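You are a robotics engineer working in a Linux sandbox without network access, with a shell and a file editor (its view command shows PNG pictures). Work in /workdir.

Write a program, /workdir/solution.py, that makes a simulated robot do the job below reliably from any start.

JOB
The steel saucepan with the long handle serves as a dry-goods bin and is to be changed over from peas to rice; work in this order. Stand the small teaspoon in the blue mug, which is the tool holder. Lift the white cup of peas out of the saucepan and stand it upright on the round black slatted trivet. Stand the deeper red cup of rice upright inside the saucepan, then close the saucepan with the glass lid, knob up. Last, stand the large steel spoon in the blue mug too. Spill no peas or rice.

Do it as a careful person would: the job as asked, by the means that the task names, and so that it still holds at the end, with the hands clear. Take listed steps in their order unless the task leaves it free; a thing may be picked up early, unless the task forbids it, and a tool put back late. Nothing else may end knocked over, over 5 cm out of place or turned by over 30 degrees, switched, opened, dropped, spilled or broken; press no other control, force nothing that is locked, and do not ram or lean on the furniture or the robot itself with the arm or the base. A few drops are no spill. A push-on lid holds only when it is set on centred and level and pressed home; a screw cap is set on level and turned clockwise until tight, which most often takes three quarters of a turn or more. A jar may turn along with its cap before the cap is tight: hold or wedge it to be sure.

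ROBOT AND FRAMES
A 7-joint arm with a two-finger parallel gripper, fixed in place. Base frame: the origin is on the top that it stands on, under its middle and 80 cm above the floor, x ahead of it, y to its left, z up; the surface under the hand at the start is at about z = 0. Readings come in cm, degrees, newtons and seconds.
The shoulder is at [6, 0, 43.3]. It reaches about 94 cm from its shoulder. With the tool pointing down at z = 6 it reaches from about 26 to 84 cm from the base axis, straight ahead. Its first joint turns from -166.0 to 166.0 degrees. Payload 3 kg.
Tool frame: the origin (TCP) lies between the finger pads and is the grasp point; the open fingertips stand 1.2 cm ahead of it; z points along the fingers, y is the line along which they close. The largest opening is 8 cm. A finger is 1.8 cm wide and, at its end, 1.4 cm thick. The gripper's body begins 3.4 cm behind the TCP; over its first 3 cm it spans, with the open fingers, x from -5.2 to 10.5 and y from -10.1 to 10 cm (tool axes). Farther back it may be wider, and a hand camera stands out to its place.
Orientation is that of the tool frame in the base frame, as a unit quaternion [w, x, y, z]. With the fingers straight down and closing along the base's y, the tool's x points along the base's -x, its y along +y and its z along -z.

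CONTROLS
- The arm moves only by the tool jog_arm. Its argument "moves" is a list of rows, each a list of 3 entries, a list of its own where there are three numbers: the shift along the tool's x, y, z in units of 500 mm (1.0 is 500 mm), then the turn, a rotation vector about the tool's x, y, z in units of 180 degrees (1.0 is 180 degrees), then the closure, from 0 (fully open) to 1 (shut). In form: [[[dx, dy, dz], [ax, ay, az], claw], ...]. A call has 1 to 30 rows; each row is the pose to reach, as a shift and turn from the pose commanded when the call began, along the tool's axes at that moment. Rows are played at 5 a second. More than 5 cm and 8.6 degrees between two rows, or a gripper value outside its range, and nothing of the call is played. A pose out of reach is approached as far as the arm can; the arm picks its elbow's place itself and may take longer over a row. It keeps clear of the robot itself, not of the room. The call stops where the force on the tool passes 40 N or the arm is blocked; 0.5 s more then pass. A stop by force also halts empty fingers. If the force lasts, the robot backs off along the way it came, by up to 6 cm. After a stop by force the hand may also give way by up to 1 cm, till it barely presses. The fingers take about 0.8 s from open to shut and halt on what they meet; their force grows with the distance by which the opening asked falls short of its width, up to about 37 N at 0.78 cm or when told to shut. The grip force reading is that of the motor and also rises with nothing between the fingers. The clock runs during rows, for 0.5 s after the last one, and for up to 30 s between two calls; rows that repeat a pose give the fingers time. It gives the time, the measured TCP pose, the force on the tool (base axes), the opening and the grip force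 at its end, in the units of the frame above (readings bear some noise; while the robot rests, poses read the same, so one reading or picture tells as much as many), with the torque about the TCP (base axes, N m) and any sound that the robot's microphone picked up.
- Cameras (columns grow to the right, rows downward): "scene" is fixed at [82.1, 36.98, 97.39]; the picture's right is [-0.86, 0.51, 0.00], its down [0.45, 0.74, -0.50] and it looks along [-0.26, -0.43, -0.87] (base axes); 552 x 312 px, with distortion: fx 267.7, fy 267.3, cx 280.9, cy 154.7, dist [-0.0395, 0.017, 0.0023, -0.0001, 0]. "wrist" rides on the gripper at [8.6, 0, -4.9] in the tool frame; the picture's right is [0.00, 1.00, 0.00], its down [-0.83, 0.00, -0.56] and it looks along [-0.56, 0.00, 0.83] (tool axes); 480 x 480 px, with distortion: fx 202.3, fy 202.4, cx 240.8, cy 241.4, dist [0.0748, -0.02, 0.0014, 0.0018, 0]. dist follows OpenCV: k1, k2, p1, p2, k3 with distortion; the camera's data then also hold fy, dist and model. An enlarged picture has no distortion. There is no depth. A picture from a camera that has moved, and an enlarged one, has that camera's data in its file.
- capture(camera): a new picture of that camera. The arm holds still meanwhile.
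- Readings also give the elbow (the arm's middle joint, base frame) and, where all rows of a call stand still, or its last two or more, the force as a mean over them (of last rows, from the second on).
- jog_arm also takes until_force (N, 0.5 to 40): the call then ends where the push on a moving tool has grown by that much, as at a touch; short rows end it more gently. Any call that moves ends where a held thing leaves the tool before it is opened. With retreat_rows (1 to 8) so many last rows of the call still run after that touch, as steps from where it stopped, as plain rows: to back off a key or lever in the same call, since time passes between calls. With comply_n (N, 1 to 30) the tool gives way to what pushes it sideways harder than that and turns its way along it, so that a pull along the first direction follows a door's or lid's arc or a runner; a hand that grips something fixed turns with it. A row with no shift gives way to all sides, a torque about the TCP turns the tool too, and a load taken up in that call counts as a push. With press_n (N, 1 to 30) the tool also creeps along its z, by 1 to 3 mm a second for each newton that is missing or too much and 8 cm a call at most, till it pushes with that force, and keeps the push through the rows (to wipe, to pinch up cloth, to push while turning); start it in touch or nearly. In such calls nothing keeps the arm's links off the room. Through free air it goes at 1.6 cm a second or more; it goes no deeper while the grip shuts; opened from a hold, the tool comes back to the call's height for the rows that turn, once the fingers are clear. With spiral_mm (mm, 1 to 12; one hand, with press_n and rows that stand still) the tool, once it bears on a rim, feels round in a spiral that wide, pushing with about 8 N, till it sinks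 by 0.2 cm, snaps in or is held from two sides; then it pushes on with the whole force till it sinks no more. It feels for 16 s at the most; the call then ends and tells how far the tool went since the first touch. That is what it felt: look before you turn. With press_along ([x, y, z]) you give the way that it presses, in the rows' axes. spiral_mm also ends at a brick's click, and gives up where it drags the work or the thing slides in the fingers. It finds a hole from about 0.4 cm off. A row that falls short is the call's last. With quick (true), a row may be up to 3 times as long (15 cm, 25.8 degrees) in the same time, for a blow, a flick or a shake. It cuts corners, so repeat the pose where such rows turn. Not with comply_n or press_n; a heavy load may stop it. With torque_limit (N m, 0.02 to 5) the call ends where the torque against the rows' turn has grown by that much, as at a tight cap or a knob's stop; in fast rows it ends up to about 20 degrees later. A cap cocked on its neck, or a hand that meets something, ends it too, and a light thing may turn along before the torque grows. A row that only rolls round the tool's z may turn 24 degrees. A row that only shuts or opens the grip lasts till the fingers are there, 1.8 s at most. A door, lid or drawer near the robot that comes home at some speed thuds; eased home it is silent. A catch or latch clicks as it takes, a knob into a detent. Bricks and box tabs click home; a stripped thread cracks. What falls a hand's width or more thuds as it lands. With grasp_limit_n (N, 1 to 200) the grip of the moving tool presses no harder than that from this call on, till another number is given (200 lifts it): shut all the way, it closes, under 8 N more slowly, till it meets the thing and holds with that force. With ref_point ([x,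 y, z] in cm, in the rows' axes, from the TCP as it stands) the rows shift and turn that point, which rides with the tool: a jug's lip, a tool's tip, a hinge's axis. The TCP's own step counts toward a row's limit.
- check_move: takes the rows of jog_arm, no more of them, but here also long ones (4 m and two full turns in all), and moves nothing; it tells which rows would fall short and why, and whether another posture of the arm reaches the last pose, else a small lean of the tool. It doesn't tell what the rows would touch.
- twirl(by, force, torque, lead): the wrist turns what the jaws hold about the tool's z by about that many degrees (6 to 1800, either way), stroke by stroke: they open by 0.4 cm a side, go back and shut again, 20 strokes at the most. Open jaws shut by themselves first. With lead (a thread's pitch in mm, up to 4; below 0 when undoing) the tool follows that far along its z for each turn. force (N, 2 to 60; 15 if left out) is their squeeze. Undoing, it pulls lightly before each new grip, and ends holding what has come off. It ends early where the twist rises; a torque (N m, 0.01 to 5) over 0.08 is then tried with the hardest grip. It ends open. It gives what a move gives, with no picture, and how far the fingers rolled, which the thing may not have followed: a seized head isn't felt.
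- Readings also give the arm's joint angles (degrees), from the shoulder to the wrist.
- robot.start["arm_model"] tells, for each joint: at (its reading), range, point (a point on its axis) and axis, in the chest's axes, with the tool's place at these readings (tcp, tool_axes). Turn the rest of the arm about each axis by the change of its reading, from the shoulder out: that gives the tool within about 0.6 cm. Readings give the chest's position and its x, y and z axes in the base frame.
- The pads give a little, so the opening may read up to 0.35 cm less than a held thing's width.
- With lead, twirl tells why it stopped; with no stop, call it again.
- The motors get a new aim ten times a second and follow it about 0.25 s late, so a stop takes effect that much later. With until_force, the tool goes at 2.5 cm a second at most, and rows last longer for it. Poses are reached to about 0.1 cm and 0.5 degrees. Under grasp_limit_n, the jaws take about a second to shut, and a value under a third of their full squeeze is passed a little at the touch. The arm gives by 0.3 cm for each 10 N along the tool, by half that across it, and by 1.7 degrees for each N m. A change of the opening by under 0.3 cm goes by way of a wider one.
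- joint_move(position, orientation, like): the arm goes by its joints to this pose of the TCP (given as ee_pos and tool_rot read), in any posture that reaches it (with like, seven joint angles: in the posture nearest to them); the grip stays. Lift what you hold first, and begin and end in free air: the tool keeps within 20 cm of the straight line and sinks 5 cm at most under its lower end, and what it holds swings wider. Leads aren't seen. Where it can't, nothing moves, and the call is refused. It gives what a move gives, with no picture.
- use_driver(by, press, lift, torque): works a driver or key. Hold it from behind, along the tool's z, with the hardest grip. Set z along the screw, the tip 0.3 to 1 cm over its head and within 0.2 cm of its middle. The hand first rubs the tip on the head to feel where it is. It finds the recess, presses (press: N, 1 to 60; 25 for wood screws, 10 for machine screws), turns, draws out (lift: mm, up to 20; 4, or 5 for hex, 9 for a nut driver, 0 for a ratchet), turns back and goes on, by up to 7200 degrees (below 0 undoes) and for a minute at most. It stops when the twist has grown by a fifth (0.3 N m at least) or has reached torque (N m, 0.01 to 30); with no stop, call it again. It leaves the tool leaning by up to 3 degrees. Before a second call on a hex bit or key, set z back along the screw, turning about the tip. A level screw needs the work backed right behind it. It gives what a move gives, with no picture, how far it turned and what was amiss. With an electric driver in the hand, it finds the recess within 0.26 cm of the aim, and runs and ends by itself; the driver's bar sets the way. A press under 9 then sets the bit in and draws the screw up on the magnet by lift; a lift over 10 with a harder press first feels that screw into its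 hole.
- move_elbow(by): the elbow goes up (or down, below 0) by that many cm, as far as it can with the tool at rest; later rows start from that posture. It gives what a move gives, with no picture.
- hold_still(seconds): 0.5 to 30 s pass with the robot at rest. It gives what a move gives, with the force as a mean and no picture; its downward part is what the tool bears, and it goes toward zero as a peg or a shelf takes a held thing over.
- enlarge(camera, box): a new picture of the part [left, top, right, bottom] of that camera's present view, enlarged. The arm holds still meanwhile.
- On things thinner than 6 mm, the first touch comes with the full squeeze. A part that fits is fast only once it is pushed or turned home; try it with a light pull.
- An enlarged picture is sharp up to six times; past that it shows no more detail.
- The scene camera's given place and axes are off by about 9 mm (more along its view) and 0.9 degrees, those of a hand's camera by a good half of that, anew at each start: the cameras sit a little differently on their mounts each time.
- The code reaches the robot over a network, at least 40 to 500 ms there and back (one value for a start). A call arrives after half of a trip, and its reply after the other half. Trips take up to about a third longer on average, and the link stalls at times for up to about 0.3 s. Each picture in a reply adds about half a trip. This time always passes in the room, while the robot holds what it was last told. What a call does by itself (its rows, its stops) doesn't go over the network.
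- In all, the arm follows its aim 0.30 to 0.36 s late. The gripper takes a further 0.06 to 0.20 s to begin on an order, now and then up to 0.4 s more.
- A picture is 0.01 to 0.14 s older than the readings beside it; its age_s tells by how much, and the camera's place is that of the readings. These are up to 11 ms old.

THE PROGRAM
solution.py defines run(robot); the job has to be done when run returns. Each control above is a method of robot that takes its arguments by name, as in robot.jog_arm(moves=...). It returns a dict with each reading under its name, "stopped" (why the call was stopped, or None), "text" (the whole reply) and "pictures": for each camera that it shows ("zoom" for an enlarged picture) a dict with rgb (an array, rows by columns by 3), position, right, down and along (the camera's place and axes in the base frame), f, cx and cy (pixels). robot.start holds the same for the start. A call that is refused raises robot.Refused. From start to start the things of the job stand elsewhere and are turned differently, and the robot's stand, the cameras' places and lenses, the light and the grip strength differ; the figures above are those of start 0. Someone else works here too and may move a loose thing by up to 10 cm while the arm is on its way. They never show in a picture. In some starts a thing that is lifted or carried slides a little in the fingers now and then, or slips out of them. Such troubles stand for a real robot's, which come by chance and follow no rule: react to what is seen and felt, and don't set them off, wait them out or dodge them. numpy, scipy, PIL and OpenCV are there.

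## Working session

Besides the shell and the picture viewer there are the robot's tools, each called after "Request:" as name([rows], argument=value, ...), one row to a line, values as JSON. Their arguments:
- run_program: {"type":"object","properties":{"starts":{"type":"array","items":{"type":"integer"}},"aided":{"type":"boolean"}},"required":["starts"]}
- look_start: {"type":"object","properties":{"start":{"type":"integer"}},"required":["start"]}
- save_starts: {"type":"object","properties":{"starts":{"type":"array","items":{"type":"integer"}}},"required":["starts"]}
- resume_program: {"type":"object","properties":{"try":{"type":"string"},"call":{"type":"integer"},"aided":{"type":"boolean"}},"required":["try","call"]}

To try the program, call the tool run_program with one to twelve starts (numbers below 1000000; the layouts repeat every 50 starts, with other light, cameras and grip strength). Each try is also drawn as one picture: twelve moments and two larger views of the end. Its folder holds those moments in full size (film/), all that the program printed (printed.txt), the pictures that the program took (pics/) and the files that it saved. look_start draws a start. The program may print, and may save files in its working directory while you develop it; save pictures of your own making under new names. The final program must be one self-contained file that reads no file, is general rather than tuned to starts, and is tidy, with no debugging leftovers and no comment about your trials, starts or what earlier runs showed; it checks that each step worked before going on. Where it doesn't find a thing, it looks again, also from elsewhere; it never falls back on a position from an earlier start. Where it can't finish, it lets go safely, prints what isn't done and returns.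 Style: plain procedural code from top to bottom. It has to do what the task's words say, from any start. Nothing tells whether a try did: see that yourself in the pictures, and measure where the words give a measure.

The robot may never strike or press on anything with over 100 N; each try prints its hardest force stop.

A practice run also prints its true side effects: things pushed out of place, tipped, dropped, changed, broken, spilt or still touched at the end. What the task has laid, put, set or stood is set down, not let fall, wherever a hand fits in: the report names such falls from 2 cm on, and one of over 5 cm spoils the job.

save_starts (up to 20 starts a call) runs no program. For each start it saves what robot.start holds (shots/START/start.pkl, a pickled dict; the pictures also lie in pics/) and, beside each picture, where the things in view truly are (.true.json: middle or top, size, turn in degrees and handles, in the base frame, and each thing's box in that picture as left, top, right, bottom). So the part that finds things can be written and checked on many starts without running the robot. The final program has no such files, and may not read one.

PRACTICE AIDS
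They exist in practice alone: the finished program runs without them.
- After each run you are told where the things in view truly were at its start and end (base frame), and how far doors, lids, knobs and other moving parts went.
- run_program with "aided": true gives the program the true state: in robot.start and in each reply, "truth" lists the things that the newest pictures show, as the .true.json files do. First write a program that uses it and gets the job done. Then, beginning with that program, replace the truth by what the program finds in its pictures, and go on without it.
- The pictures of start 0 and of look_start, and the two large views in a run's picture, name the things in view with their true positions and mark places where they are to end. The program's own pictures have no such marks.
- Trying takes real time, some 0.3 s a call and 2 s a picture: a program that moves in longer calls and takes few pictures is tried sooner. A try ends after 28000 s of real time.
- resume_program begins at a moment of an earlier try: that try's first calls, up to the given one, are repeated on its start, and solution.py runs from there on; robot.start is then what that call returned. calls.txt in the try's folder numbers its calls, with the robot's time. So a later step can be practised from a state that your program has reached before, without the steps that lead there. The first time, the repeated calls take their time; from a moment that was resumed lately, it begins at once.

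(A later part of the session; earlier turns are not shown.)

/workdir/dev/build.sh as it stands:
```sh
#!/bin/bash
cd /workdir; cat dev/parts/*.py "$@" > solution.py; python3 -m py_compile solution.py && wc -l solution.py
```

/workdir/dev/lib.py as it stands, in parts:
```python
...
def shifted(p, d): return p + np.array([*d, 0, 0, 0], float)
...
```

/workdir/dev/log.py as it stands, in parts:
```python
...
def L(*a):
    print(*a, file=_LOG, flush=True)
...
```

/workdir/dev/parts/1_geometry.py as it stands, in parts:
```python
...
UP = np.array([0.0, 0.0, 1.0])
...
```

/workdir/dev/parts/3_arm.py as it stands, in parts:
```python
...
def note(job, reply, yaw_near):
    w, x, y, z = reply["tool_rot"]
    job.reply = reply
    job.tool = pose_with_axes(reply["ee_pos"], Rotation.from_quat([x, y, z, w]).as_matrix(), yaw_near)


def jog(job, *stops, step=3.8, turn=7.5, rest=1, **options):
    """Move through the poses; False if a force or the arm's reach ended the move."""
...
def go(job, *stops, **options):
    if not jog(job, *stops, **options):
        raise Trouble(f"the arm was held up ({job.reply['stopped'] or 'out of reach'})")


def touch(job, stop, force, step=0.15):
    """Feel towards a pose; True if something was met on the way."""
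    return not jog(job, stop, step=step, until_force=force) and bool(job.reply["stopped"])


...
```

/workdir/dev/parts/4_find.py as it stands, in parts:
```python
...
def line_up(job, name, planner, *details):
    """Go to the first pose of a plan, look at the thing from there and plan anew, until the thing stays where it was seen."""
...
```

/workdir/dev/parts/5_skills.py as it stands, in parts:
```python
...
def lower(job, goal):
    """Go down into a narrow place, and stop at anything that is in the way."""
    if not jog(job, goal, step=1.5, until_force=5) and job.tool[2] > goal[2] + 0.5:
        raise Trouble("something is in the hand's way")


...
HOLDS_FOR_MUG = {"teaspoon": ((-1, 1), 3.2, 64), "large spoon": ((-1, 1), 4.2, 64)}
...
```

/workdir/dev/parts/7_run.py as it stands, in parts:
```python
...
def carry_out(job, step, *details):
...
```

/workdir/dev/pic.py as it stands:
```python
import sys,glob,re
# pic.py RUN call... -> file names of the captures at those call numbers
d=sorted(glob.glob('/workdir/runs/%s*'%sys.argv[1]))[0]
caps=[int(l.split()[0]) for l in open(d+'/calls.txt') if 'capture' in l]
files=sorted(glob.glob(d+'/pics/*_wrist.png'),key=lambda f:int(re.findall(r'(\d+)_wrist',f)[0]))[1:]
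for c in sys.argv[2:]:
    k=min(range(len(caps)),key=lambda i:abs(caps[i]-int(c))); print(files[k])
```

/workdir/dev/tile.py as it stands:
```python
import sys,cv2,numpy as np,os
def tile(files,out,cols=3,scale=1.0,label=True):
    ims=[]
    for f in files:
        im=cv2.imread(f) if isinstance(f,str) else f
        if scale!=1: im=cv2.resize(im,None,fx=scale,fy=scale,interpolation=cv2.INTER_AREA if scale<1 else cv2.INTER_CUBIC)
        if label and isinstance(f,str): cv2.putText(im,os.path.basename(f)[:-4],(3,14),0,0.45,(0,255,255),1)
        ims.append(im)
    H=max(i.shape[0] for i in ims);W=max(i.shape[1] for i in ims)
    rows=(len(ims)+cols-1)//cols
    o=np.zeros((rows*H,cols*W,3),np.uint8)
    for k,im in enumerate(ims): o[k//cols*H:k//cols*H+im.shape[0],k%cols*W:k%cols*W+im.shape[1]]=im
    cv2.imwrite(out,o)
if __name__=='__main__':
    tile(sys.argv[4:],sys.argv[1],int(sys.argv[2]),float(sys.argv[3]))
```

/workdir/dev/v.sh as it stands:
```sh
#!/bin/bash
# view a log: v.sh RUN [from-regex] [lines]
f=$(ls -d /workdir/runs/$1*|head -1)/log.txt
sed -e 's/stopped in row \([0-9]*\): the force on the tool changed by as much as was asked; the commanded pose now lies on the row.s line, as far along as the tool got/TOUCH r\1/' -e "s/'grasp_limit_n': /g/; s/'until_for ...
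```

```bash
cd /workdir; dev/v.sh 045_start31 read_survey 110 190 | grep -v 'check \['
```

```text
 * read_survey ([],[0.49,-0.09,-0.07,0.02,-0.13,-0.78],[73.3,13.7,0.0,90.0]) 30.7s
 * plan_pinch [[82.9,3.1,1.2,180.8,0.0,0.0]] 4.8s
 * plan_pinch [[82.9,3.1,1.2,180.8,0.0,0.0]] 0.8s
18 travel<line_up [82.85,3.24,11.35] F [-0.2,-0.7,-0.8] w 7.99 
19 move_elbow
 * search ('teaspoon',[78.91,2.97,0.0,180.2],0.7) 1.3s
 * plan_pinch [[82.7,3.0,1.2,180.2,0.0,0.0]] 0.5s
22 travel<line_up [82.81,2.95,11.16] F [0.2,0.6,-1.0] w 7.99 
23 take_spoon<stand_spoon {g200} [82.73,2.93,11.15] F [0.1,-0.9,0.4] w 0.25 
24 lower<take_spoon {u5} [82.82,2.91,2.48] F [-0.6,-0.7,-0.4] w 0.25 teaspoon([79.7,10.9,0.7],-167.0,13)
 * search ('teaspoon',[78.48,11.27,0.0,189.25],0.34) 1.1s
26 touch<pinch_lightly {u3} [82.81,3.07,1.26] F [0.2,-0.5,0.9] w 0.25 TOUCH r10 
27 pinch_lightly<take_spoon [82.71,2.98,2.12] F [-0.2,-0.3,0.2] w 0.25 
28 pinch_lightly<take_spoon [82.71,2.99,2.12] F [0.3,0.4,0.2] w 2.02 
29 touch<pinch_lightly {u2} [82.77,3.04,1.25] F [0.3,-0.2,0.3] w 2.02 TOUCH r9 
30 pinch_lightly<take_spoon [82.78,3.01,1.25] F [0.2,-0.7,0.4] w 0.84 
31 pinch_lightly<take_spoon [82.78,3.01,1.25] F [0.4,0.2,-0.4] w 1.36 
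32 pinch_lightly<take_spoon [82.78,3.01,1.25] F [0.0,-0.1,-0.3] w 0.92 
33 pinch_lightly<take_spoon [82.78,3.01,1.26] F [0.4,0.6,0.7] w 1.33 
34 pinch_lightly<take_spoon [82.78,3.01,1.25] F [-0.7,0.4,0.4] w 0.82 
35 pinch_lightly<take_spoon [82.78,3.01,1.25] F [-0.2,0.1,0.8] w 1.3 
36 pinch_lightly<take_spoon [82.78,3.01,1.25] F [-0.9,0.4,0.8] w 0.86 
37 pinch_lightly<take_spoon [82.78,3.01,1.25] F [0.5,0.1,0.6] w 1.26 
38 pinch_lightly<take_spoon [82.78,3.01,1.25] F [-0.5,-0.7,0.1] w 0.73 
39 pinch_lightly<take_spoon [82.78,3.01,1.25] F [-0.2,-0.3,0.9] w 1.22 
40 pinch_lightly<take_spoon [82.78,3.01,1.25] F [0.7,0.0,-0.6] w 0.73 
41 pinch_lightly<take_spoon [82.78,3.01,1.25] F [1.0,0.0,0.1] w 1.26 
42 pinch_lightly<take_spoon [82.78,3.01,1.25] F [0.1,0.0,-0.3] w 0.67 
43 pinch_lightly<take_spoon [82.78,3.01,1.25] F [-0.3,-0.2,-0.3] w 1.16 
44 pinch_lightly<take_spoon [82.78,3.01,1.25] F [0.4,-1.4,-0.1] w 0.71 
45 pinch_lightly<take_spoon [82.78,3.01,1.25] F [-0.8,0.5,0.6] w 1.1 
46 pinch_lightly<take_spoon [82.78,3.01,1.25] F [0.2,-0.7,1.3] w 0.65 
47 pinch_lightly<take_spoon [82.78,3.01,1.25] F [0.1,0.2,-0.7] w 1.13 
48 pinch_lightly<take_spoon [82.78,3.01,1.25] F [0.4,0.6,0.4] w 0.67 
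49 pinch_lightly<take_spoon [82.78,3.01,1.25] F [-0.4,0.1,-0.7] w 1.05 
50 release<pinch_lightly {g200} [82.78,3.01,1.26] F [0.0,0.2,0.3] w 1.74 
51 back_off<<module> [82.75,3.06,7.2] F [-0.2,0.2,1.4] w 1.74 
52 back_off<<module> {g200} [82.68,2.95,13.19] F [-0.1,0.0,0.1] w 7.94 
 * plan_pinch [[82.7,3.0,1.2,180.2,0.0,0.0]] 0.7s
 * plan_pinch [[82.7,3.0,1.2,180.2,0.0,0.0]] 0.1s
55 travel<line_up [82.87,2.96,11.11] F [0.6,-0.3,0.0] w 7.94 
 * search ('teaspoon',[79.66,10.84,0.0,192.02],0.5) 1.3s
 * plan_pinch None 0.0s
57 back_off<<module> [82.85,2.99,17.13] F [0.4,0.9,-0.7] w 7.94 
58 back_off<<module> {g200} [82.69,2.98,23.33] F [-0.5,0.1,-0.6] w 7.94 
 * plan_pinch None 0.0s
 * plan_pinch None 0.0s
 * plan_spoon_drag [[75.2,9.9,1.7,173.1,0.0,0.0],[71.5,7.3,1.7,173.1,0.0,0.0]] 0.9s
60 travel<line_up [75.31,9.85,11.59] F [0.1,1.0,-0.8] w 7.94 
61 move_elbow
 * search ('teaspoon',[79.71,10.87,0.0,194.43],0.59) 1.3s
 * plan_spoon_drag [[75.3,9.7,1.7,173.0,0.0,0.0],[71.6,7.2,1.7,173.0,0.0,0.0]] 0.7s
64 travel<line_up [75.25,9.74,11.67] F [-0.3,-0.2,-1.0] w 7.94 
65 drag<take_spoon {g200} [75.21,9.84,11.73] F [1.0,0.3,-0.5] w 0.28 
66 lower<drag {u5} [75.32,9.75,3.3] F [0.1,0.0,0.0] w 0.28 
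 * search ('teaspoon',[79.88,10.87,0.0,193.68],0.61) 1.1s
68 touch<drag {u2} [75.34,9.74,2.33] F [0.8,0.0,0.3] w 0.27 TOUCH r9 teaspoon([79.8,10.8,0.7],-167.0,3)
69 drag<take_spoon {p4} [75.41,9.63,2.27] F [-0.9,-0.2,3.4] w 0.27 
70 drag<take_spoon {p4} [71.67,7.24,2.26] F [1.8,1.6,3.9] w 0.25 teaspoon([76.1,8.5,0.9],-167.0,3)
71 withdraw<drag [71.52,7.17,5.02] F [-0.6,-0.3,-0.4] w 0.29 teaspoon([76.0,8.4,0.7],-167.0,0)
72 withdraw<drag [71.53,7.05,12.96] F [-0.9,-1.4,0.0] w 7.96 
 * search ('teaspoon',[76.01,8.39,0.0,193.12],0.61) 1.6s
 * plan_pinch [[79.7,9.3,1.2,193.1,0.0,0.0]] 0.7s
 * plan_pinch [[79.7,9.3,1.2,193.1,0.0,0.0]] 0.1s
76 travel<line_up [79.87,9.38,11.34] F [1.3,0.3,0.6] w 7.96 
77 move_elbow
 * search ('teaspoon',[75.96,8.37,0.0,193.3],0.69) 1.4s
 * plan_pinch [[79.7,9.2,1.2,193.3,0.0,0.0]] 0.5s
80 travel<line_up [79.64,9.3,11.22] F [0.9,0.5,0.6] w 7.96 
81 take_spoon<stand_spoon {g200} [79.62,9.21,11.21] F [-0.5,0.3,0.3] w 0.27 
82 lower<take_spoon {u5} [79.62,9.19,2.34] F [-0.4,-1.2,-1.2] w 0.27 
 * search ('teaspoon',[72.08,0.67,0.0,227.26],0.26) 1.2s
84 touch<pinch_lightly {u3} [79.68,9.29,1.84] F [0.6,0.2,1.2] w 0.28 TOUCH r5 teaspoon([76.0,8.4,0.7],-167.0,2)
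85 pinch_lightly<take_spoon [79.73,9.22,2.23] F [0.4,0.3,0.3] w 0.24 teaspoon([76.0,8.4,0.7],-167.0,0)
86 pinch_lightly<take_spoon [79.73,9.22,2.23] F [0.6,0.3,-0.2] w 2.06 
87 touch<pinch_lightly {u2} [79.8,9.2,1.25] F [0.0,0.6,1.2] w 2.07 TOUCH r9 
88 pinch_lightly<take_spoon [79.72,9.21,1.24] F [0.4,0.5,-0.9] w 0.95 teaspoon([76.0,8.4,0.7],-168.0,5)
89 pinch_lightly<take_spoon [79.72,9.21,1.24] F [0.5,0.2,0.3] w 1.35 
90 pinch_lightly<take_spoon [79.72,9.21,1.24] F [0.3,-0.7,0.2] w 0.9 
91 pinch_lightly<take_spoon [79.72,9.21,1.24] F [-0.1,0.4,-0.4] w 1.42 
92 pinch_lightly<take_spoon [79.72,9.21,1.24] F [-0.4,-0.1,-0.3] w 0.84 f2.2 
93 take_spoon<stand_spoon [79.75,9.3,10.7] F [-0.6,0.9,0.2] w 0.85 f2.5 teaspoon([77.8,8.8,5.9],-166.0,59)
94 grip<take_spoon {g200} [79.75,9.3,10.69] F [0.6,-0.1,-0.3] w 0.85 f2.8 
 * measure_hinge (False,[64.0,3.2,0.0]) 0.0s
96 take_spoon<stand_spoon [79.65,9.25,12.78] F [0.3,0.7,-0.6] w 0.84 f2.5 teaspoon([79.5,9.2,7.1],-165.0,83)
 * plan_into_mug [[82.1,-20.2,23.1,165.1,36.9,-9.8],[82.1,-20.2,12.1,165.1,36.9,-9.8]] 0.2s
98 travel<line_up [82.46,-20.33,22.94] F [-0.4,-0.2,1.7] w 0.72 f24.9 teaspoon([85.7,-21.2,18.4],-15.0,122)
99 move_elbow
 * search ('mug',[84.98,-20.94,0.0,0.0],0.66) 0.0s
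 * plan_into_mug [[82.2,-20.2,23.1,165.2,36.9,-9.8],[82.2,-20.2,12.1,165.2,36.9,-9.8]] 0.3s
102 travel<line_up [82.12,-20.18,23.12] F [0.3,0.0,-0.6] w 0.72 f25.3 teaspoon([85.3,-21.1,18.5],-16.0,121)
 * measure_hinge (False,[64.0,3.2,0.0]) 0.0s
 * plan_into_mug [[82.2,-20.2,23.1,165.2,36.9,-9.8],[82.2,-20.2,12.1,165.2,36.9,-9.8]] 0.3s
105 stand_spoon [82.11,-20.2,23.04] F [0.3,0.0,-0.4] w 0.72 f24.5 
106 touch<stand_spoon {u2} [82.17,-20.12,20.16] F [0.0,0.6,-0.3] w 0.72 f24.9 TOUCH r10 teaspoon([85.6,-21.1,15.7],-17.0,124)
107 stand_spoon [82.16,-20.23,23.02] F [-0.8,-0.4,0.0] w 0.72 f25.5 teaspoon([85.6,-21.2,18.6],-17.0,124)
108 back_off<<module> [82.17,-20.18,29.08] F [-0.5,0.1,-0.4] w 0.72 f24.9 teaspoon([85.6,-21.1,24.6],-15.0,124)
 * plan_into_mug [[82.2,-20.2,23.1,165.2,36.9,-9.8],[82.2,-20.2,12.1,165.2,36.9,-9.8]] 0.2s
 * plan_into_mug [[82.2,-20.2,23.1,165.2,36.9,-9.8],[82.2,-20.2,12.1,165.2,36.9,-9.8]] 0.2s
111 travel<line_up [82.23,-20.26,22.97] F [-0.2,0.2,-0.3] w 0.72 f25.2 teaspoon([85.6,-21.2,18.5],-17.0,123)
112 move_elbow
 * search ('mug',[84.84,-20.91,0.0,0.0],0.63) 0.0s
 * plan_into_mug [[82.1,-20.2,23.1,165.1,36.9,-9.8],[82.1,-20.2,12.1,165.1,36.9,-9.8]] 0.3s
115 travel<line_up [82.02,-20.23,23.07] F [1.2,0.3,0.5] w 0.72 f25.6 teaspoon([85.4,-21.2,18.6],-16.0,123)
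 * measure_hinge (False,[64.0,3.2,0.0]) 0.0s
 * plan_into_mug [[82.1,-20.2,23.1,165.1,36.9,-9.8],[82.1,-20.2,12.1,165.1,36.9,-9.8]] 0.3s
118 stand_spoon [82.09,-20.18,23.14] F [0.6,0.4,-0.7] w 0.72 f25.2 
119 touch<stand_spoon {u2} [82.08,-20.04,20.0] F [0.3,-0.1,-1.1] w 0.72 f25.8 TOUCH r10 teaspoon([85.6,-21.0,15.6],-16.0,125)
120 stand_spoon [82.1,-20.17,23.08] F [-0.2,-0.1,1.2] w 0.72 f24.8 teaspoon([85.6,-21.2,18.6],-16.0,125)
121 back_off<<module> [82.03,-20.12,29.04] F [0.0,0.3,-0.7] w 0.72 f25.1 teaspoon([85.5,-21.1,24.6],-16.0,125)
```

```bash
cd /workdir; for r in 045_start31 045_start14 045_start19 045_start22; do c=$(dev/v.sh $r read_survey 3000 200 | grep -B1 measure_hinge | grep -v measure | grep -o '^[0-9]*' | head -2); python3 dev/pic.py $r $(for k in $c; do echo $((k+1)); done); done > /tmp/f.txt; cat /tmp/f.txt; python3 dev/tile.py dev/a.png 4 0.9 $(cat /tmp/f.txt)
```

```text
/workdir/runs/045_start31/pics/118_wrist.png
/workdir/runs/045_start31/pics/126_wrist.png
/workdir/runs/045_start14/pics/050_wrist.png
/workdir/runs/045_start14/pics/062_wrist.png
/workdir/runs/045_start19/pics/068_wrist.png
/workdir/runs/045_start19/pics/079_wrist.png
/workdir/runs/045_start22/pics/045_wrist.png
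/workdir/runs/045_start22/pics/056_wrist.png
```

View /workdir/dev/a.png

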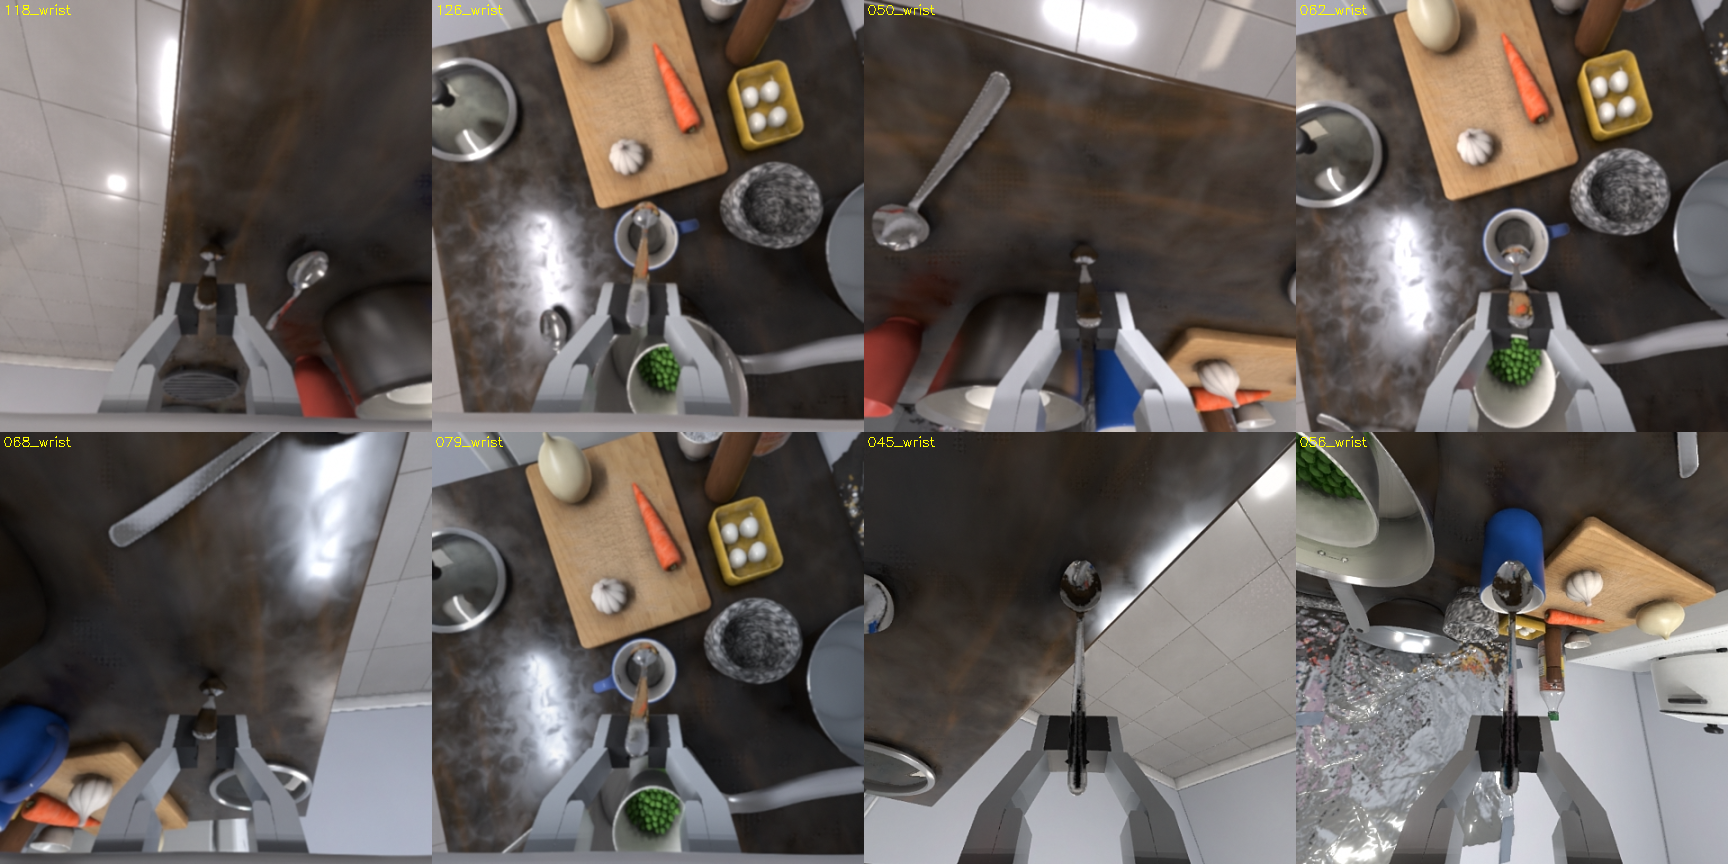

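```bash
cd /workdir; dev/v.sh 045_start19 'f2\.' 30 190 | grep -v 'check \['; echo; for d in runs/03[6-9]* runs/04*; do [ -f $d/log.txt ] && { echo -n "$d: "; grep -E '^[0-9]+ grip<take_spoon' $d/log.txt | sed -E 's/.* w ([0-9.]+) *(f[0-9.]+)?.*/\1\2/' | tr '\n' ' '; echo; }; done
```

```text
87 pinch_lightly<take_spoon [63.49,10.87,2.04] F [0.6,-0.2,0.8] w 3.91 f2.3 
88 take_spoon<walk_lid [63.45,10.89,16.4] F [0.4,-0.2,-0.4] w 3.91 f2.3 spoon([64.0,8.6,9.7],103.0,66)
89 grip<take_spoon {g200} [63.46,10.89,16.45] F [-0.1,0.4,-0.4] w 3.88 
 * measure_hinge (True,[-67.0,16.59,-0.5]) 0.1s
91 take_spoon<walk_lid [63.39,10.88,18.53] F [0.9,-0.6,-0.1] w 3.88 spoon([63.9,8.6,11.9],103.0,66)
 * plan_wait_at_lid [[79.6,8.2,8.0,172.3,44.6,-6.1]] 0.2s
93 travel<line_up [79.78,7.88,13.15] F [0.3,0.1,-0.4] w 3.86 spoon([85.8,7.0,9.3],172.0,28)
94 move_elbow
 * search ('lid',[108.68,4.05,0.0,0.0],0.69) 0.0s
 * plan_wait_at_lid [[79.5,8.2,8.0,172.3,44.6,-6.1]] 0.2s
97 travel<line_up [79.37,8.22,12.97] F [-0.2,-0.9,-0.3] w 3.86 spoon([85.4,7.4,9.2],172.0,28)
98 walk_lid<fetch_lid [79.5,8.35,7.9] F [0.4,0.2,-0.3] w 3.86 f29.5 spoon([85.7,7.4,4.5],171.0,24)
99 grip<walk_lid {g1} [79.51,8.35,7.89] F [-0.5,1.1,0.1] w 3.94 f3.9 
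100 walk_lid<fetch_lid [79.42,8.18,7.96] F [0.0,0.3,0.4] w 3.94 f3.7 
101 grip<walk_lid {g200} [79.51,8.13,7.97] F [0.1,0.0,0.3] w 3.87 f29.7 spoon([85.7,7.2,4.5],172.0,24)
 * measure_resting_spoon (True,[-68.36,15.76,-0.32]) 0.0s
 * search ('lid',[108.73,4.02,0.0,0.0],0.62) 0.0s
 * plan_stroke (-50,28,-20,-35,array([106.9, 0.4, 0. ])) 0.6s
104 walk_lid<fetch_lid [87.42,17.02,9.54] F [0.5,-0.7,-0.1] w 3.87 f29.6 spoon([93.4,15.1,6.0],162.0,25)
105 walk_lid<fetch_lid [88.97,15.93,6.35] F [0.1,0.8,-0.6] w 3.87 spoon([95.1,13.4,3.7],161.0,40)
106 walk_lid<fetch_lid [84.42,8.43,6.48] F [-0.8,-0.6,0.1] w 3.87 saucepanlid([107.3,0.7,2.9],162.0,0) spoon([90.6,6.4,3.6],162.0,18)
107 walk_lid<fetch_lid [81.82,9.15,6.35] F [0.3,0.0,-0.6] w 3.87 spoon([88.1,7.1,3.5],162.0,18)
108 grip<walk_lid {g1} [81.82,9.14,6.33] F [-0.5,-0.1,0.3] w 3.93 f3.4 
109 walk_lid<fetch_lid [81.25,9.39,7.7] F [0.5,0.4,-0.7] w 3.94 f2.8 spoon([87.3,7.4,4.4],162.0,23)
110 grip<walk_lid {g200} [81.25,9.39,7.68] F [-0.4,-0.3,-0.5] w 3.87 
 * measure_resting_spoon (True,[-67.03,15.65,-0.38]) 0.0s
 * search ('lid',[107.13,0.77,0.0,0.0],0.71) 0.0s
 * plan_stroke (40,-28,-10,35,array([105.8, 4.6, 0. ])) 1.0s
113 walk_lid<fetch_lid [84.09,-4.39,9.64] F [0.3,-0.1,-0.1] w 3.87 f29.7 spoon([90.3,-5.5,6.3],170.0,23)
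114 walk_lid<fetch_lid [85.99,-2.8,6.37] F [-0.6,0.4,-0.6] w 3.87 f29.7 stopped in row 19: the arm was blocked; the commanded pose is now the measured one saucepanlid([107.5,0.8,3.1],162.0,1

runs/036_start9: 
runs/037_start9: 
runs/038_start26: 0.76 1.08 
runs/038_start3: 0.0f22.4 0.8 0.0f23.4 0.02f23.5 0.01f23.3 0.0f23.1 0.03f23.7 0.02f23.4 1.09f27.7 
runs/038_start9: 0.0 0.0 0.0 0.78 1.08 
runs/039_start26: 0.77 0.73 0.75 0.8 0.8 0.69 0.71 1.04 1.08 1.04 1.21 1.18 1.16 1.03 
runs/039_start3: 0.84f2.7 0.74f29.9 0.79f29.5 0.79f29.1 0.68f29.9 0.78f3.6 1.05f28.8 1.05f29.2 1.09f29.0 1.16f27.5 1.2f27.1 1.22f26.3 1.04f29.1 
runs/040_start14: 1.19 
runs/041_start14: 1.16 
runs/041_start19: 1.2f28.9 
runs/042_start14: 
runs/043_start14: 1.03 3.85 
runs/043_start19: 3.87 
runs/044_start32: 3.86 
runs/045_start14: 0.74 1.04 3.83 3.85 
runs/045_start19: 0.83f3.5 3.88 
runs/045_start22: 0.79 3.87f28.3 
runs/045_start31: 0.85f2.8 
```

```bash
cd /workdir; sed -n '88,100p' runs/045_start31/calls.txt | cut -c1-260; echo; for r in 039_start3 045_start19; do dev/v.sh $r read_survey 3000 170 | grep -B7 -A5 -E 'grip<take_spoon.* f[23]\.' | grep -v -E 'check|plan_'; done
```

```text
88 162.8 s jog_arm
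89 164.4 s jog_arm
90 170.8 s jog_arm
91 172.4 s jog_arm
92 174.2 s jog_arm
93 178.0 s jog_arm
94 184.4 s jog_arm
95 184.5 s capture
96 185.8 s jog_arm
97 186.0 s check_move
98 189.6 s jog_arm
99 190.8 s move_elbow
100 190.9 s capture

76 pinch_lightly<take_spoon [80.92,9.53,1.24] F [-0.2,0.0,0.1] w 1.31 
77 pinch_lightly<take_spoon [80.92,9.51,1.24] F [-0.5,-0.8,-0.3] w 0.83 f3.6 
78 pinch_lightly<take_spoon [80.92,9.51,1.24] F [0.4,1.3,0.8] w 1.34 
79 pinch_lightly<take_spoon [80.92,9.5,1.24] F [0.7,0.2,-0.6] w 0.88 
80 pinch_lightly<take_spoon [80.92,9.51,1.24] F [-0.1,0.1,0.9] w 1.4 
81 pinch_lightly<take_spoon [80.92,9.5,1.24] F [-0.7,0.4,-0.3] w 0.83 f2.8 
82 take_spoon<<module> [80.99,9.5,10.65] F [0.0,0.7,0.4] w 0.84 f3.3 teaspoon([78.9,9.6,5.9],178.0,58)
83 grip<take_spoon {g200} [80.99,9.49,10.64] F [0.8,0.1,-0.3] w 0.84 f2.7 
 * measure_hinge (False,[64.0,3.2,0.0]) 0.0s
85 take_spoon<<module> [80.89,9.4,12.59] F [0.3,0.0,0.2] w 0.85 f3.3 teaspoon([80.6,9.4,6.9],-179.0,82)
87 travel<lay_down [72.06,7.35,15.69] F [0.0,-0.4,-0.6] w 0.84 f3.4 teaspoon([72.9,7.5,10.1],24.0,77)
88 travel<lay_down [69.17,6.69,12.45] F [-0.2,-0.1,0.9] w 0.84 f3.3 teaspoon([70.3,6.7,6.9],3.0,74)
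--
238 pinch_lightly<take_spoon [69.32,6.81,1.23] F [0.3,0.5,0.1] w 1.31 
239 pinch_lightly<take_spoon [69.32,6.81,1.23] F [0.2,-0.6,-0.5] w 0.85 
240 pinch_lightly<take_spoon [69.32,6.81,1.23] F [0.7,0.4,-0.2] w 1.34 
241 pinch_lightly<take_spoon [69.31,6.82,1.23] F [0.0,0.1,-0.1] w 1.22 
242 pinch_lightly<take_spoon [69.31,6.82,1.23] F [-0.2,0.2,0.1] w 1.23 
243 pinch_lightly<take_spoon [69.31,6.82,1.23] F [0.4,-0.1,0.5] w 0.77 f3.2 
244 take_spoon<<module> [69.24,6.78,9.88] F [-0.6,-1.3,-0.3] w 0.78 f3.4 teaspoon([71.1,6.8,6.5],0.0,48)
245 grip<take_spoon {g200} [69.23,6.78,9.88] F [-0.4,0.0,-0.2] w 0.78 f3.6 
 * measure_hinge (False,[64.0,4.0,0.0]) 0.0s
247 take_spoon<<module> [69.27,6.8,11.91] F [-0.5,0.5,1.2] w 0.78 f3.5 teaspoon([71.1,6.8,8.4],0.0,50)
249 travel<lay_down [72.18,6.72,11.7] F [-0.6,0.3,0.6] w 0.79 f4.0 teaspoon([73.5,6.7,7.5],0.0,63)
250 move_elbow
45 touch<pinch_lightly {u2} [76.27,1.23,1.23] F [-0.7,0.0,0.1] w 2.01 TOUCH r9 
46 pinch_lightly<take_spoon [76.17,1.29,1.24] F [0.6,-0.2,0.9] w 0.88 f1.2 teaspoon([80.0,0.5,0.7],-11.0,6)
47 pinch_lightly<take_spoon [76.17,1.29,1.23] F [-0.1,0.1,0.3] w 1.38 
48 pinch_lightly<take_spoon [76.17,1.29,1.23] F [0.0,0.6,0.0] w 0.95 
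49 pinch_lightly<take_spoon [76.17,1.29,1.23] F [-0.2,-0.9,0.4] w 1.34 
50 pinch_lightly<take_spoon [76.18,1.29,1.23] F [-1.1,0.2,-0.3] w 0.82 f3.2 
51 take_spoon<stand_spoon [76.23,1.16,10.54] F [-0.8,0.0,0.7] w 0.83 f3.3 teaspoon([78.4,0.8,5.8],-9.0,57)
52 grip<take_spoon {g200} [76.23,1.16,10.52] F [0.1,-1.4,0.2] w 0.83 f3.5 
 * measure_hinge (False,[64.0,3.2,0.0]) 0.0s
54 take_spoon<stand_spoon [76.22,1.23,12.39] F [0.0,-0.9,0.7] w 0.87 f3.7 teaspoon([77.0,1.2,6.8],-7.0,77)
56 travel<line_up [79.82,-12.65,23.2] F [0.0,-1.6,0.0] w 0.87 f3.7 teaspoon([81.8,-12.8,17.9],11.0,86)
57 travel<line_up [82.71,-22.2,23.01] F [-0.3,-0.2,0.5] w 0.87 f3.1 teaspoon([85.6,-23.1,18.2],-17.0,117)
```

```bash
cd /workdir
cat > solution.py <<'E'
def run(robot):
    def j(tag, claw, n=2, **k):
        r = robot.jog_arm(moves=[[[0,0,0],[0,0,0],claw]]*n, **k)
        print(tag, claw, k, r['time_s'], r['grip_width'], r['finger_force'], r['stopped'])
        return r
    print(robot.start['time_s'], robot.start['grip_width'], robot.start['finger_force'])
    r = j('a', 1.0, 3, grasp_limit_n=200)
    print(r['text'][-500:])
    j('b', 1.0)
    j('c', 0.96)
    j('d', 1.0)
    j('e', 1.0, grasp_limit_n=30)
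    j('f', 1.0, grasp_limit_n=200)
E
```

```text
(no output)
```

Request:
resume_program(try="045_start31", call=93)

```text
start 31: the program ran to its end; ended at 180 s after 6 calls; force stops 0; side effects: none; picture: runs/046_start31/film.png
truly, at the start (base frame, cm): teaspoon middle [79.0, 3.0, 0.7], turned 180.0 degrees; mug middle [85.0, -22.8, 4.8], turned -90.0 degrees; cup of peas middle [67.0, -19.0, 4.3], turned 180.0 degrees; trivet middle [33.0, 1.5, 0.9], turned -75.0 degrees; cup of rice middle [49.4, -16.9, 4.3], turned 85.0 degrees; saucepan middle [67.0, -27.4, 4.9], turned -90.0 degrees; saucepan lid middle [113.5, 4.3, 2.9], turned -136.0 degrees; spoon middle [68.1, -3.6, 0.9], turned 7.0 degrees; quail egg middle [29.7, -42.7, 18.5], turned -31.0 degrees; quail egg middle [26.8, -45.9, 20.0], turned 25.0 degrees; quail egg middle [28.9, -46.0, 18.0], turned -51.0 degrees; quail egg middle [27.2, -40.8, 18.1], turned -32.0 degrees; quail egg middle [24.6, -44.6, 19.0], turned -111.0 degrees; quail egg middle [22.8, -46.3, 20.3], turned -171.0 degrees; quail egg middle [27.0, -43.7, 17.5], turned -151.0 degrees; aluminium pot middle [25.0, -41.5, 18.4], turned 180.0 degrees
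truly, at the end (base frame, cm): teaspoon middle [76.0, 8.4, 0.7], turned -167.0 degrees; mug middle [85.0, -22.8, 4.8], turned -90.0 degrees; cup of peas middle [67.0, -19.0, 4.3], turned 180.0 degrees; trivet middle [33.0, 1.5, 0.9], turned -75.0 degrees; cup of rice middle [49.4, -16.9, 4.3], turned 85.0 degrees; saucepan middle [67.0, -27.4, 4.9], turned -90.0 degrees; saucepan lid middle [113.5, 4.3, 2.9], turned -136.0 degrees; spoon middle [68.1, -3.6, 0.9], turned 7.0 degrees; garlic bulb middle [98.0, -21.0, 4.4], turned -160.0 degrees
truly, parts that move: left burner knob turns from 0 (shut) to 160 (open) degrees: 0 at the start, 0 to 0 on the way, 0 at the end; left pot cupboard door turns from 0 (shut) to 108 (open) degrees: 0 at the start, 0 to 0 on the way, 0 at the end; right pot cupboard door turns from 0 (shut) to 108 (open) degrees: 0 at the start, 0 to 0 on the way, 0 at the end
171.4 0.88 0.0
a 1.0 {'grasp_limit_n': 200} 173.0 0.01 20.0 None
time_s: 173.0
ee_pos: [79.64, 9.27, 10.71]
tool_rot: [-0.007, 0.993, 0.118, 0.001]
contact_force: [0.8, -0.2, 0.1]
mean force: [0.04, 0.01, -0.21]
ft_torque: [-0.05, -0.02, 0.0]
grip_width: 0.01
finger_force: 20.0
joint angles: [-4.5, 62.4, 16.2, 71.6, -18.3, 48.3, -178.0]
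elbow: [37.81, -0.15, 50.69]
joints allow a turn about the tool's z of: [330.0, -40.0]
chest position: [-0.0, -0.01, 43.29]
chest axes: [[1.0, 0.0, 0.0], [0.0, 1.0, 0.0], [0.0, 0.0, 1.0]]
b 1.0 {} 174.2 0.01 20.1 None
c 0.96 {} 175.8 0.39 0.1 None
d 1.0 {} 177.2 0.01 19.9 None
e 1.0 {'grasp_limit_n': 30} 178.4 0.01 19.5 None
f 1.0 {'grasp_limit_n': 200} 179.6 0.01 19.5 None
```

```bash
cd /workdir; cat > dev/t_grip.py <<'E'

def run(robot):
    job = SimpleNamespace(robot=robot, mount=np.zeros(6), spots={}, in_mug=[], held=None, load=None, opening=8.0)
    joints = robot.start["joint angles"]
    note(job, robot.start, joints[0] + joints[2] - joints[6])
    carry_out(job, survey)
    name = "teaspoon"; hold = HOLDS_FOR_MUG[name]
    hover, low = line_up(job, name, plan_pinch, name, hold)
    def j(ask, n=3, **k):
        t = job.reply['time_s']
        job.opening = ask; jog(job, rest=n, **k)
        return '%.2f>%.2f/%.1f(%.1fs)' % (ask, job.reply['grip_width'], job.reply['finger_force'], job.reply['time_s'] - t)
    job.opening = 2
    go(job, hover, rest=3)
    lower(job, shifted(low, 1.2 * UP))
    touch(job, shifted(low, -0.6 * UP), 2)
    for k in range(40):
        ask = [0.70, 0.74, 0.78, 0.80, 0.82, 0.84, 0.86, 0.9][k % 8]
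        out = [j(1.35, 2), j(ask)]
        out.append(j(0, 3, **([{}, dict(grasp_limit_n=200)][k // 8 % 2])))
        if job.reply['finger_force'] < 15:
            out += ['IGN', j(0), j(0.3), j(0), j(0, grasp_limit_n=30), j(0, grasp_limit_n=200)]
        L(*out)
E
dev/build.sh dev/log.py dev/t_grip.py
```

```text
1234 solution.py
```

Request:
run_program(starts=[19])

```text
start 19: the program crashed; ended at 26 s after 15 calls; force stops 0; side effects: none; picture: runs/047_start19/film.png
truly, at the start (base frame, cm): teaspoon middle [79.7, -3.5, 0.7], turned -10.0 degrees; mug middle [85.2, -21.4, 4.8], turned 94.0 degrees; cup of peas middle [67.0, -19.0, 4.3], turned 180.0 degrees; trivet middle [31.4, 2.0, 0.9], turned -83.0 degrees; cup of rice middle [51.2, -19.7, 4.3], turned 7.0 degrees; saucepan middle [67.0, -27.3, 4.9], turned -90.0 degrees; saucepan lid middle [108.8, 4.0, 2.9], turned 136.0 degrees; spoon middle [65.2, 4.8, 0.9], turned 105.0 degrees
truly, at the end (base frame, cm): teaspoon middle [79.7, -3.5, 0.7], turned -10.0 degrees; mug middle [85.2, -21.4, 4.8], turned 94.0 degrees; cup of peas middle [67.0, -19.0, 4.3], turned 180.0 degrees; trivet middle [31.4, 2.0, 0.9], turned -83.0 degrees; cup of rice middle [51.2, -19.7, 4.3], turned 7.0 degrees; saucepan middle [67.0, -27.3, 4.9], turned -90.0 degrees; saucepan lid middle [108.8, 4.0, 2.9], turned 136.0 degrees; spoon middle [65.2, 4.8, 0.9], turned 105.0 degrees
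truly, parts that move: left burner knob turns from 0 (shut) to 160 (open) degrees: 0 at the start, 0 to 0 on the way, 0 at the end
Traceback (most recent call last):
  File "solution.py", line 1219, in run
    hover, low = line_up(job, name, plan_pinch, name, hold)
                 ~~~~~~~^^^^^^^^^^^^^^^^^^^^^^^^^^^^^^^^^^^
  File "solution.py", line 628, in line_up
    raise Trouble(f"the hand finds no way to the {name}")
<run_path>.Trouble: the hand finds no way to the teaspoon
```

```bash
cd /workdir; grep '^1.35' runs/047*/log.txt
```

```text
(no output)
```

Request:
run_program(starts=[26], aided=true)

```text
start 26: the program ran to its end; ended at 452 s after 205 calls; force stops 0; side effects: teaspoon is still touched; picture: runs/048_start26/film.png
truly, at the start (base frame, cm): teaspoon middle [50.7, 8.1, 0.7], turned 10.0 degrees; mug middle [71.3, -22.6, 4.8], turned 91.0 degrees; cup of peas middle [57.0, -19.0, 4.3], turned 180.0 degrees; trivet middle [25.9, 3.4, 0.9], turned -23.0 degrees; cup of rice middle [39.3, -23.2, 4.3], turned -23.0 degrees; saucepan middle [57.0, -27.3, 4.9], turned -90.0 degrees; saucepan lid middle [91.7, -1.3, 2.9], turned 6.0 degrees; spoon middle [72.2, 2.4, 0.9], turned 74.0 degrees; aluminium pot middle [15.0, -41.5, 18.4], turned -180.0 degrees; left burner knob middle [15.0, -18.9, 5.1], turned to 0.0 degrees (shut 0.0, open 160.0); quail egg middle [12.9, -46.3, 20.3], turned -171.0 degrees; burner cap middle [15.0, -41.5, 10.8], turned 180.0 degrees; pan support middle [13.7, -41.5, 11.0], turned 180.0 degrees; skimmer middle [6.3, -38.5, 24.2], turned 149.0 degrees; pestle middle [45.0, -55.0, 1.9], turned -180.0 degrees
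truly, at the end (base frame, cm): teaspoon middle [50.6, 8.0, 0.7], turned 10.0 degrees; mug middle [71.3, -22.6, 4.8], turned 91.0 degrees; cup of peas middle [57.0, -19.0, 4.3], turned 180.0 degrees; trivet middle [25.9, 3.4, 0.9], turned -23.0 degrees; cup of rice middle [39.3, -23.2, 4.3], turned -23.0 degrees; saucepan middle [57.0, -27.3, 4.9], turned -90.0 degrees; saucepan lid middle [91.7, -1.3, 2.9], turned 6.0 degrees; spoon middle [72.2, 2.4, 0.9], turned 74.0 degrees; left burner knob middle [15.0, -18.9, 5.1], turned to 0.0 degrees (shut 0.0, open 160.0)
truly, parts that move: left burner knob turns from 0 (shut) to 160 (open) degrees: 0 at the start, 0 to 0 on the way, 0 at the end
```

```bash
cd /workdir; grep '^1.35' runs/048*/log.txt
```

```text
1.35>1.28/0.1(1.5s) 0.70>0.78/7.5(1.8s) 0.00>0.78/7.5(6.4s) IGN 0.00>0.78/7.1(1.5s) 0.30>0.76/29.3(1.8s) 0.00>0.76/29.0(1.6s) 0.00>0.76/29.3(1.5s) 0.00>0.76/29.1(1.6s)
1.35>1.34/0.0(1.6s) 0.74>0.80/5.5(1.7s) 0.00>0.80/5.4(6.4s) IGN 0.00>0.80/5.9(1.6s) 0.30>0.75/29.3(1.7s) 0.00>0.75/29.3(1.6s) 0.00>0.75/29.3(1.6s) 0.00>0.75/28.9(1.5s)
1.35>1.32/0.0(1.6s) 0.78>0.82/4.2(2.7s) 0.00>0.82/4.6(6.3s) IGN 0.00>0.82/4.8(1.6s) 0.30>0.80/28.8(1.8s) 0.00>0.74/28.8(1.5s) 0.00>0.74/28.5(1.6s) 0.00>0.74/28.7(1.6s)
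1.35>1.32/0.2(1.5s) 0.80>0.90/0.1(2.6s) 0.00>0.69/39.7(1.8s)
1.35>1.32/0.2(1.5s) 0.82>0.85/0.9(6.4s) 0.00>0.73/39.5(1.8s)
1.35>1.34/0.0(1.7s) 0.84>0.89/1.1(1.8s) 0.00>0.72/40.1(1.8s)
1.35>1.32/0.1(1.5s) 0.86>0.86/0.9(1.8s) 0.00>0.70/39.9(1.8s)
1.35>1.32/0.3(1.8s) 0.90>0.87/0.7(1.7s) 0.00>0.74/39.7(1.8s)
1.35>1.32/0.1(1.5s) 0.70>0.80/6.0(1.8s) 0.00>0.80/6.4(6.4s) IGN 0.00>0.80/5.6(1.5s) 0.30>0.71/30.0(1.8s) 0.00>0.71/29.7(1.5s) 0.00>0.71/30.3(1.6s) 0.00>0.71/30.1(1.6s)
1.35>1.34/0.0(1.5s) 0.74>0.81/5.6(1.8s) 0.00>0.81/5.6(6.4s) IGN 0.00>0.81/5.4(1.5s) 0.30>0.76/30.1(1.8s) 0.00>0.76/29.5(1.6s) 0.00>0.76/29.4(1.5s) 0.00>0.76/29.7(1.6s)
1.35>1.36/0.0(1.7s) 0.78>1.42/0.1(2.2s) 0.00>0.81/4.2(6.4s) IGN 0.00>0.81/5.0(1.6s) 0.30>0.72/29.2(1.7s) 0.00>0.72/28.7(1.6s) 0.00>0.72/28.6(1.6s) 0.00>0.72/28.6(1.5s)
1.35>1.35/0.1(1.6s) 0.80>0.90/0.1(2.4s) 0.00>0.70/40.9(1.8s)
1.35>1.31/0.0(1.5s) 0.82>0.83/2.6(2.6s) 0.00>0.73/40.5(1.8s)
1.35>1.34/0.0(1.6s) 0.84>0.86/1.5(1.7s) 0.00>0.73/40.1(1.8s)
1.35>1.31/0.0(1.6s) 0.86>0.86/1.5(1.7s) 0.00>0.72/39.6(1.8s)
1.35>1.32/0.1(1.8s) 0.90>0.87/1.3(1.7s) 0.00>0.70/40.1(1.8s)
1.35>1.34/0.2(1.8s) 0.70>0.76/6.0(1.7s) 0.00>0.76/6.1(6.4s) IGN 0.00>0.76/6.3(1.6s) 0.30>0.73/29.8(1.7s) 0.00>0.73/29.9(1.6s) 0.00>0.73/29.5(1.5s) 0.00>0.73/29.5(1.6s)
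1.35>1.35/0.1(1.6s) 0.74>0.81/5.3(1.7s) 0.00>0.81/4.9(6.4s) IGN 0.00>0.81/5.0(1.6s) 0.30>0.72/29.9(1.8s) 0.00>0.72/30.2(1.5s) 0.00>0.72/29.7(1.6s) 0.00>0.72/29.9(1.5s)
1.35>1.31/0.1(1.6s) 0.78>0.87/0.0(2.6s) 0.00>0.73/39.7(1.7s)
1.35>1.32/0.0(1.8s) 0.80>0.88/0.0(2.6s) 0.00>0.74/40.1(1.8s)
1.35>1.33/0.2(1.5s) 0.82>0.87/0.8(6.4s) 0.00>0.73/39.5(1.8s)
1.35>1.33/0.1(1.9s) 0.84>0.89/0.6(1.8s) 0.00>0.70/39.7(1.8s)
1.35>1.33/0.1(1.5s) 0.86>0.86/0.9(1.8s) 0.00>0.71/40.3(1.8s)
1.35>1.32/0.0(1.5s) 0.90>0.86/0.9(1.8s) 0.00>0.73/40.2(1.7s)
1.35>1.31/0.0(1.8s) 0.70>0.79/6.2(1.8s) 0.00>0.79/6.4(6.3s) IGN 0.00>0.79/5.6(1.6s) 0.30>0.72/29.9(1.8s) 0.00>0.72/30.4(1.5s) 0.00>0.72/29.8(1.6s) 0.00>0.72/29.6(1.6s)
1.35>1.33/0.0(1.5s) 0.74>0.79/5.0(1.8s) 0.00>0.79/5.7(6.4s) IGN 0.00>0.79/5.1(1.5s) 0.30>0.72/30.2(1.8s) 0.00>0.72/29.8(1.5s) 0.00>0.72/30.0(1.6s) 0.00>0.72/29.5(1.6s)
1.35>1.31/0.1(1.5s) 0.78>0.82/3.5(2.6s) 0.00>0.72/40.3(1.6s)
1.35>1.33/0.1(1.7s) 0.80>0.85/0.7(6.4s) 0.00>0.73/39.6(2.0s)
1.35>1.30/0.1(1.7s) 0.82>0.87/1.0(6.4s) 0.00>0.76/39.6(1.8s)
1.35>1.30/0.1(1.5s) 0.84>0.87/0.8(1.8s) 0.00>0.71/40.0(1.8s)
1.35>1.31/0.0(1.5s) 0.86>0.87/1.1(1.8s) 0.00>0.74/39.9(1.7s)
1.35>1.32/0.1(1.6s) 0.90>0.86/0.9(1.8s) 0.00>0.72/39.3(1.8s)
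1.35>1.29/0.0(1.5s) 0.70>0.78/6.1(1.8s) 0.00>0.78/5.2(6.3s) IGN 0.00>0.78/6.5(1.6s) 0.30>0.74/30.3(1.8s) 0.00>0.74/30.7(1.6s) 0.00>0.74/30.6(1.5s) 0.00>0.74/30.2(1.6s)
1.35>1.35/0.1(1.6s) 0.74>0.79/4.7(1.7s) 0.00>0.79/5.2(6.4s) IGN 0.00>0.79/5.0(1.6s) 0.30>0.72/29.6(1.7s) 0.00>0.72/29.1(1.6s) 0.00>0.72/29.1(1.5s) 0.00>0.72/29.3(1.6s)
1.35>1.32/0.1(1.6s) 0.78>0.83/2.8(1.7s) 0.00>0.75/40.0(1.8s)
1.35>1.33/0.0(1.6s) 0.80>1.07/3.1(2.6s) 0.00>0.73/39.6(1.7s)
1.35>1.32/0.0(1.8s) 0.82>0.85/1.4(2.8s) 0.00>0.69/39.9(1.8s)
1.35>1.33/0.0(1.7s) 0.84>0.88/0.9(1.8s) 0.00>0.70/39.7(1.7s)
1.35>1.32/0.0(1.8s) 0.86>0.87/0.9(1.8s) 0.00>0.72/40.1(1.7s)
1.35>1.30/0.1(1.8s) 0.90>0.84/0.5(1.8s) 0.00>0.70/39.9(1.7s)
```

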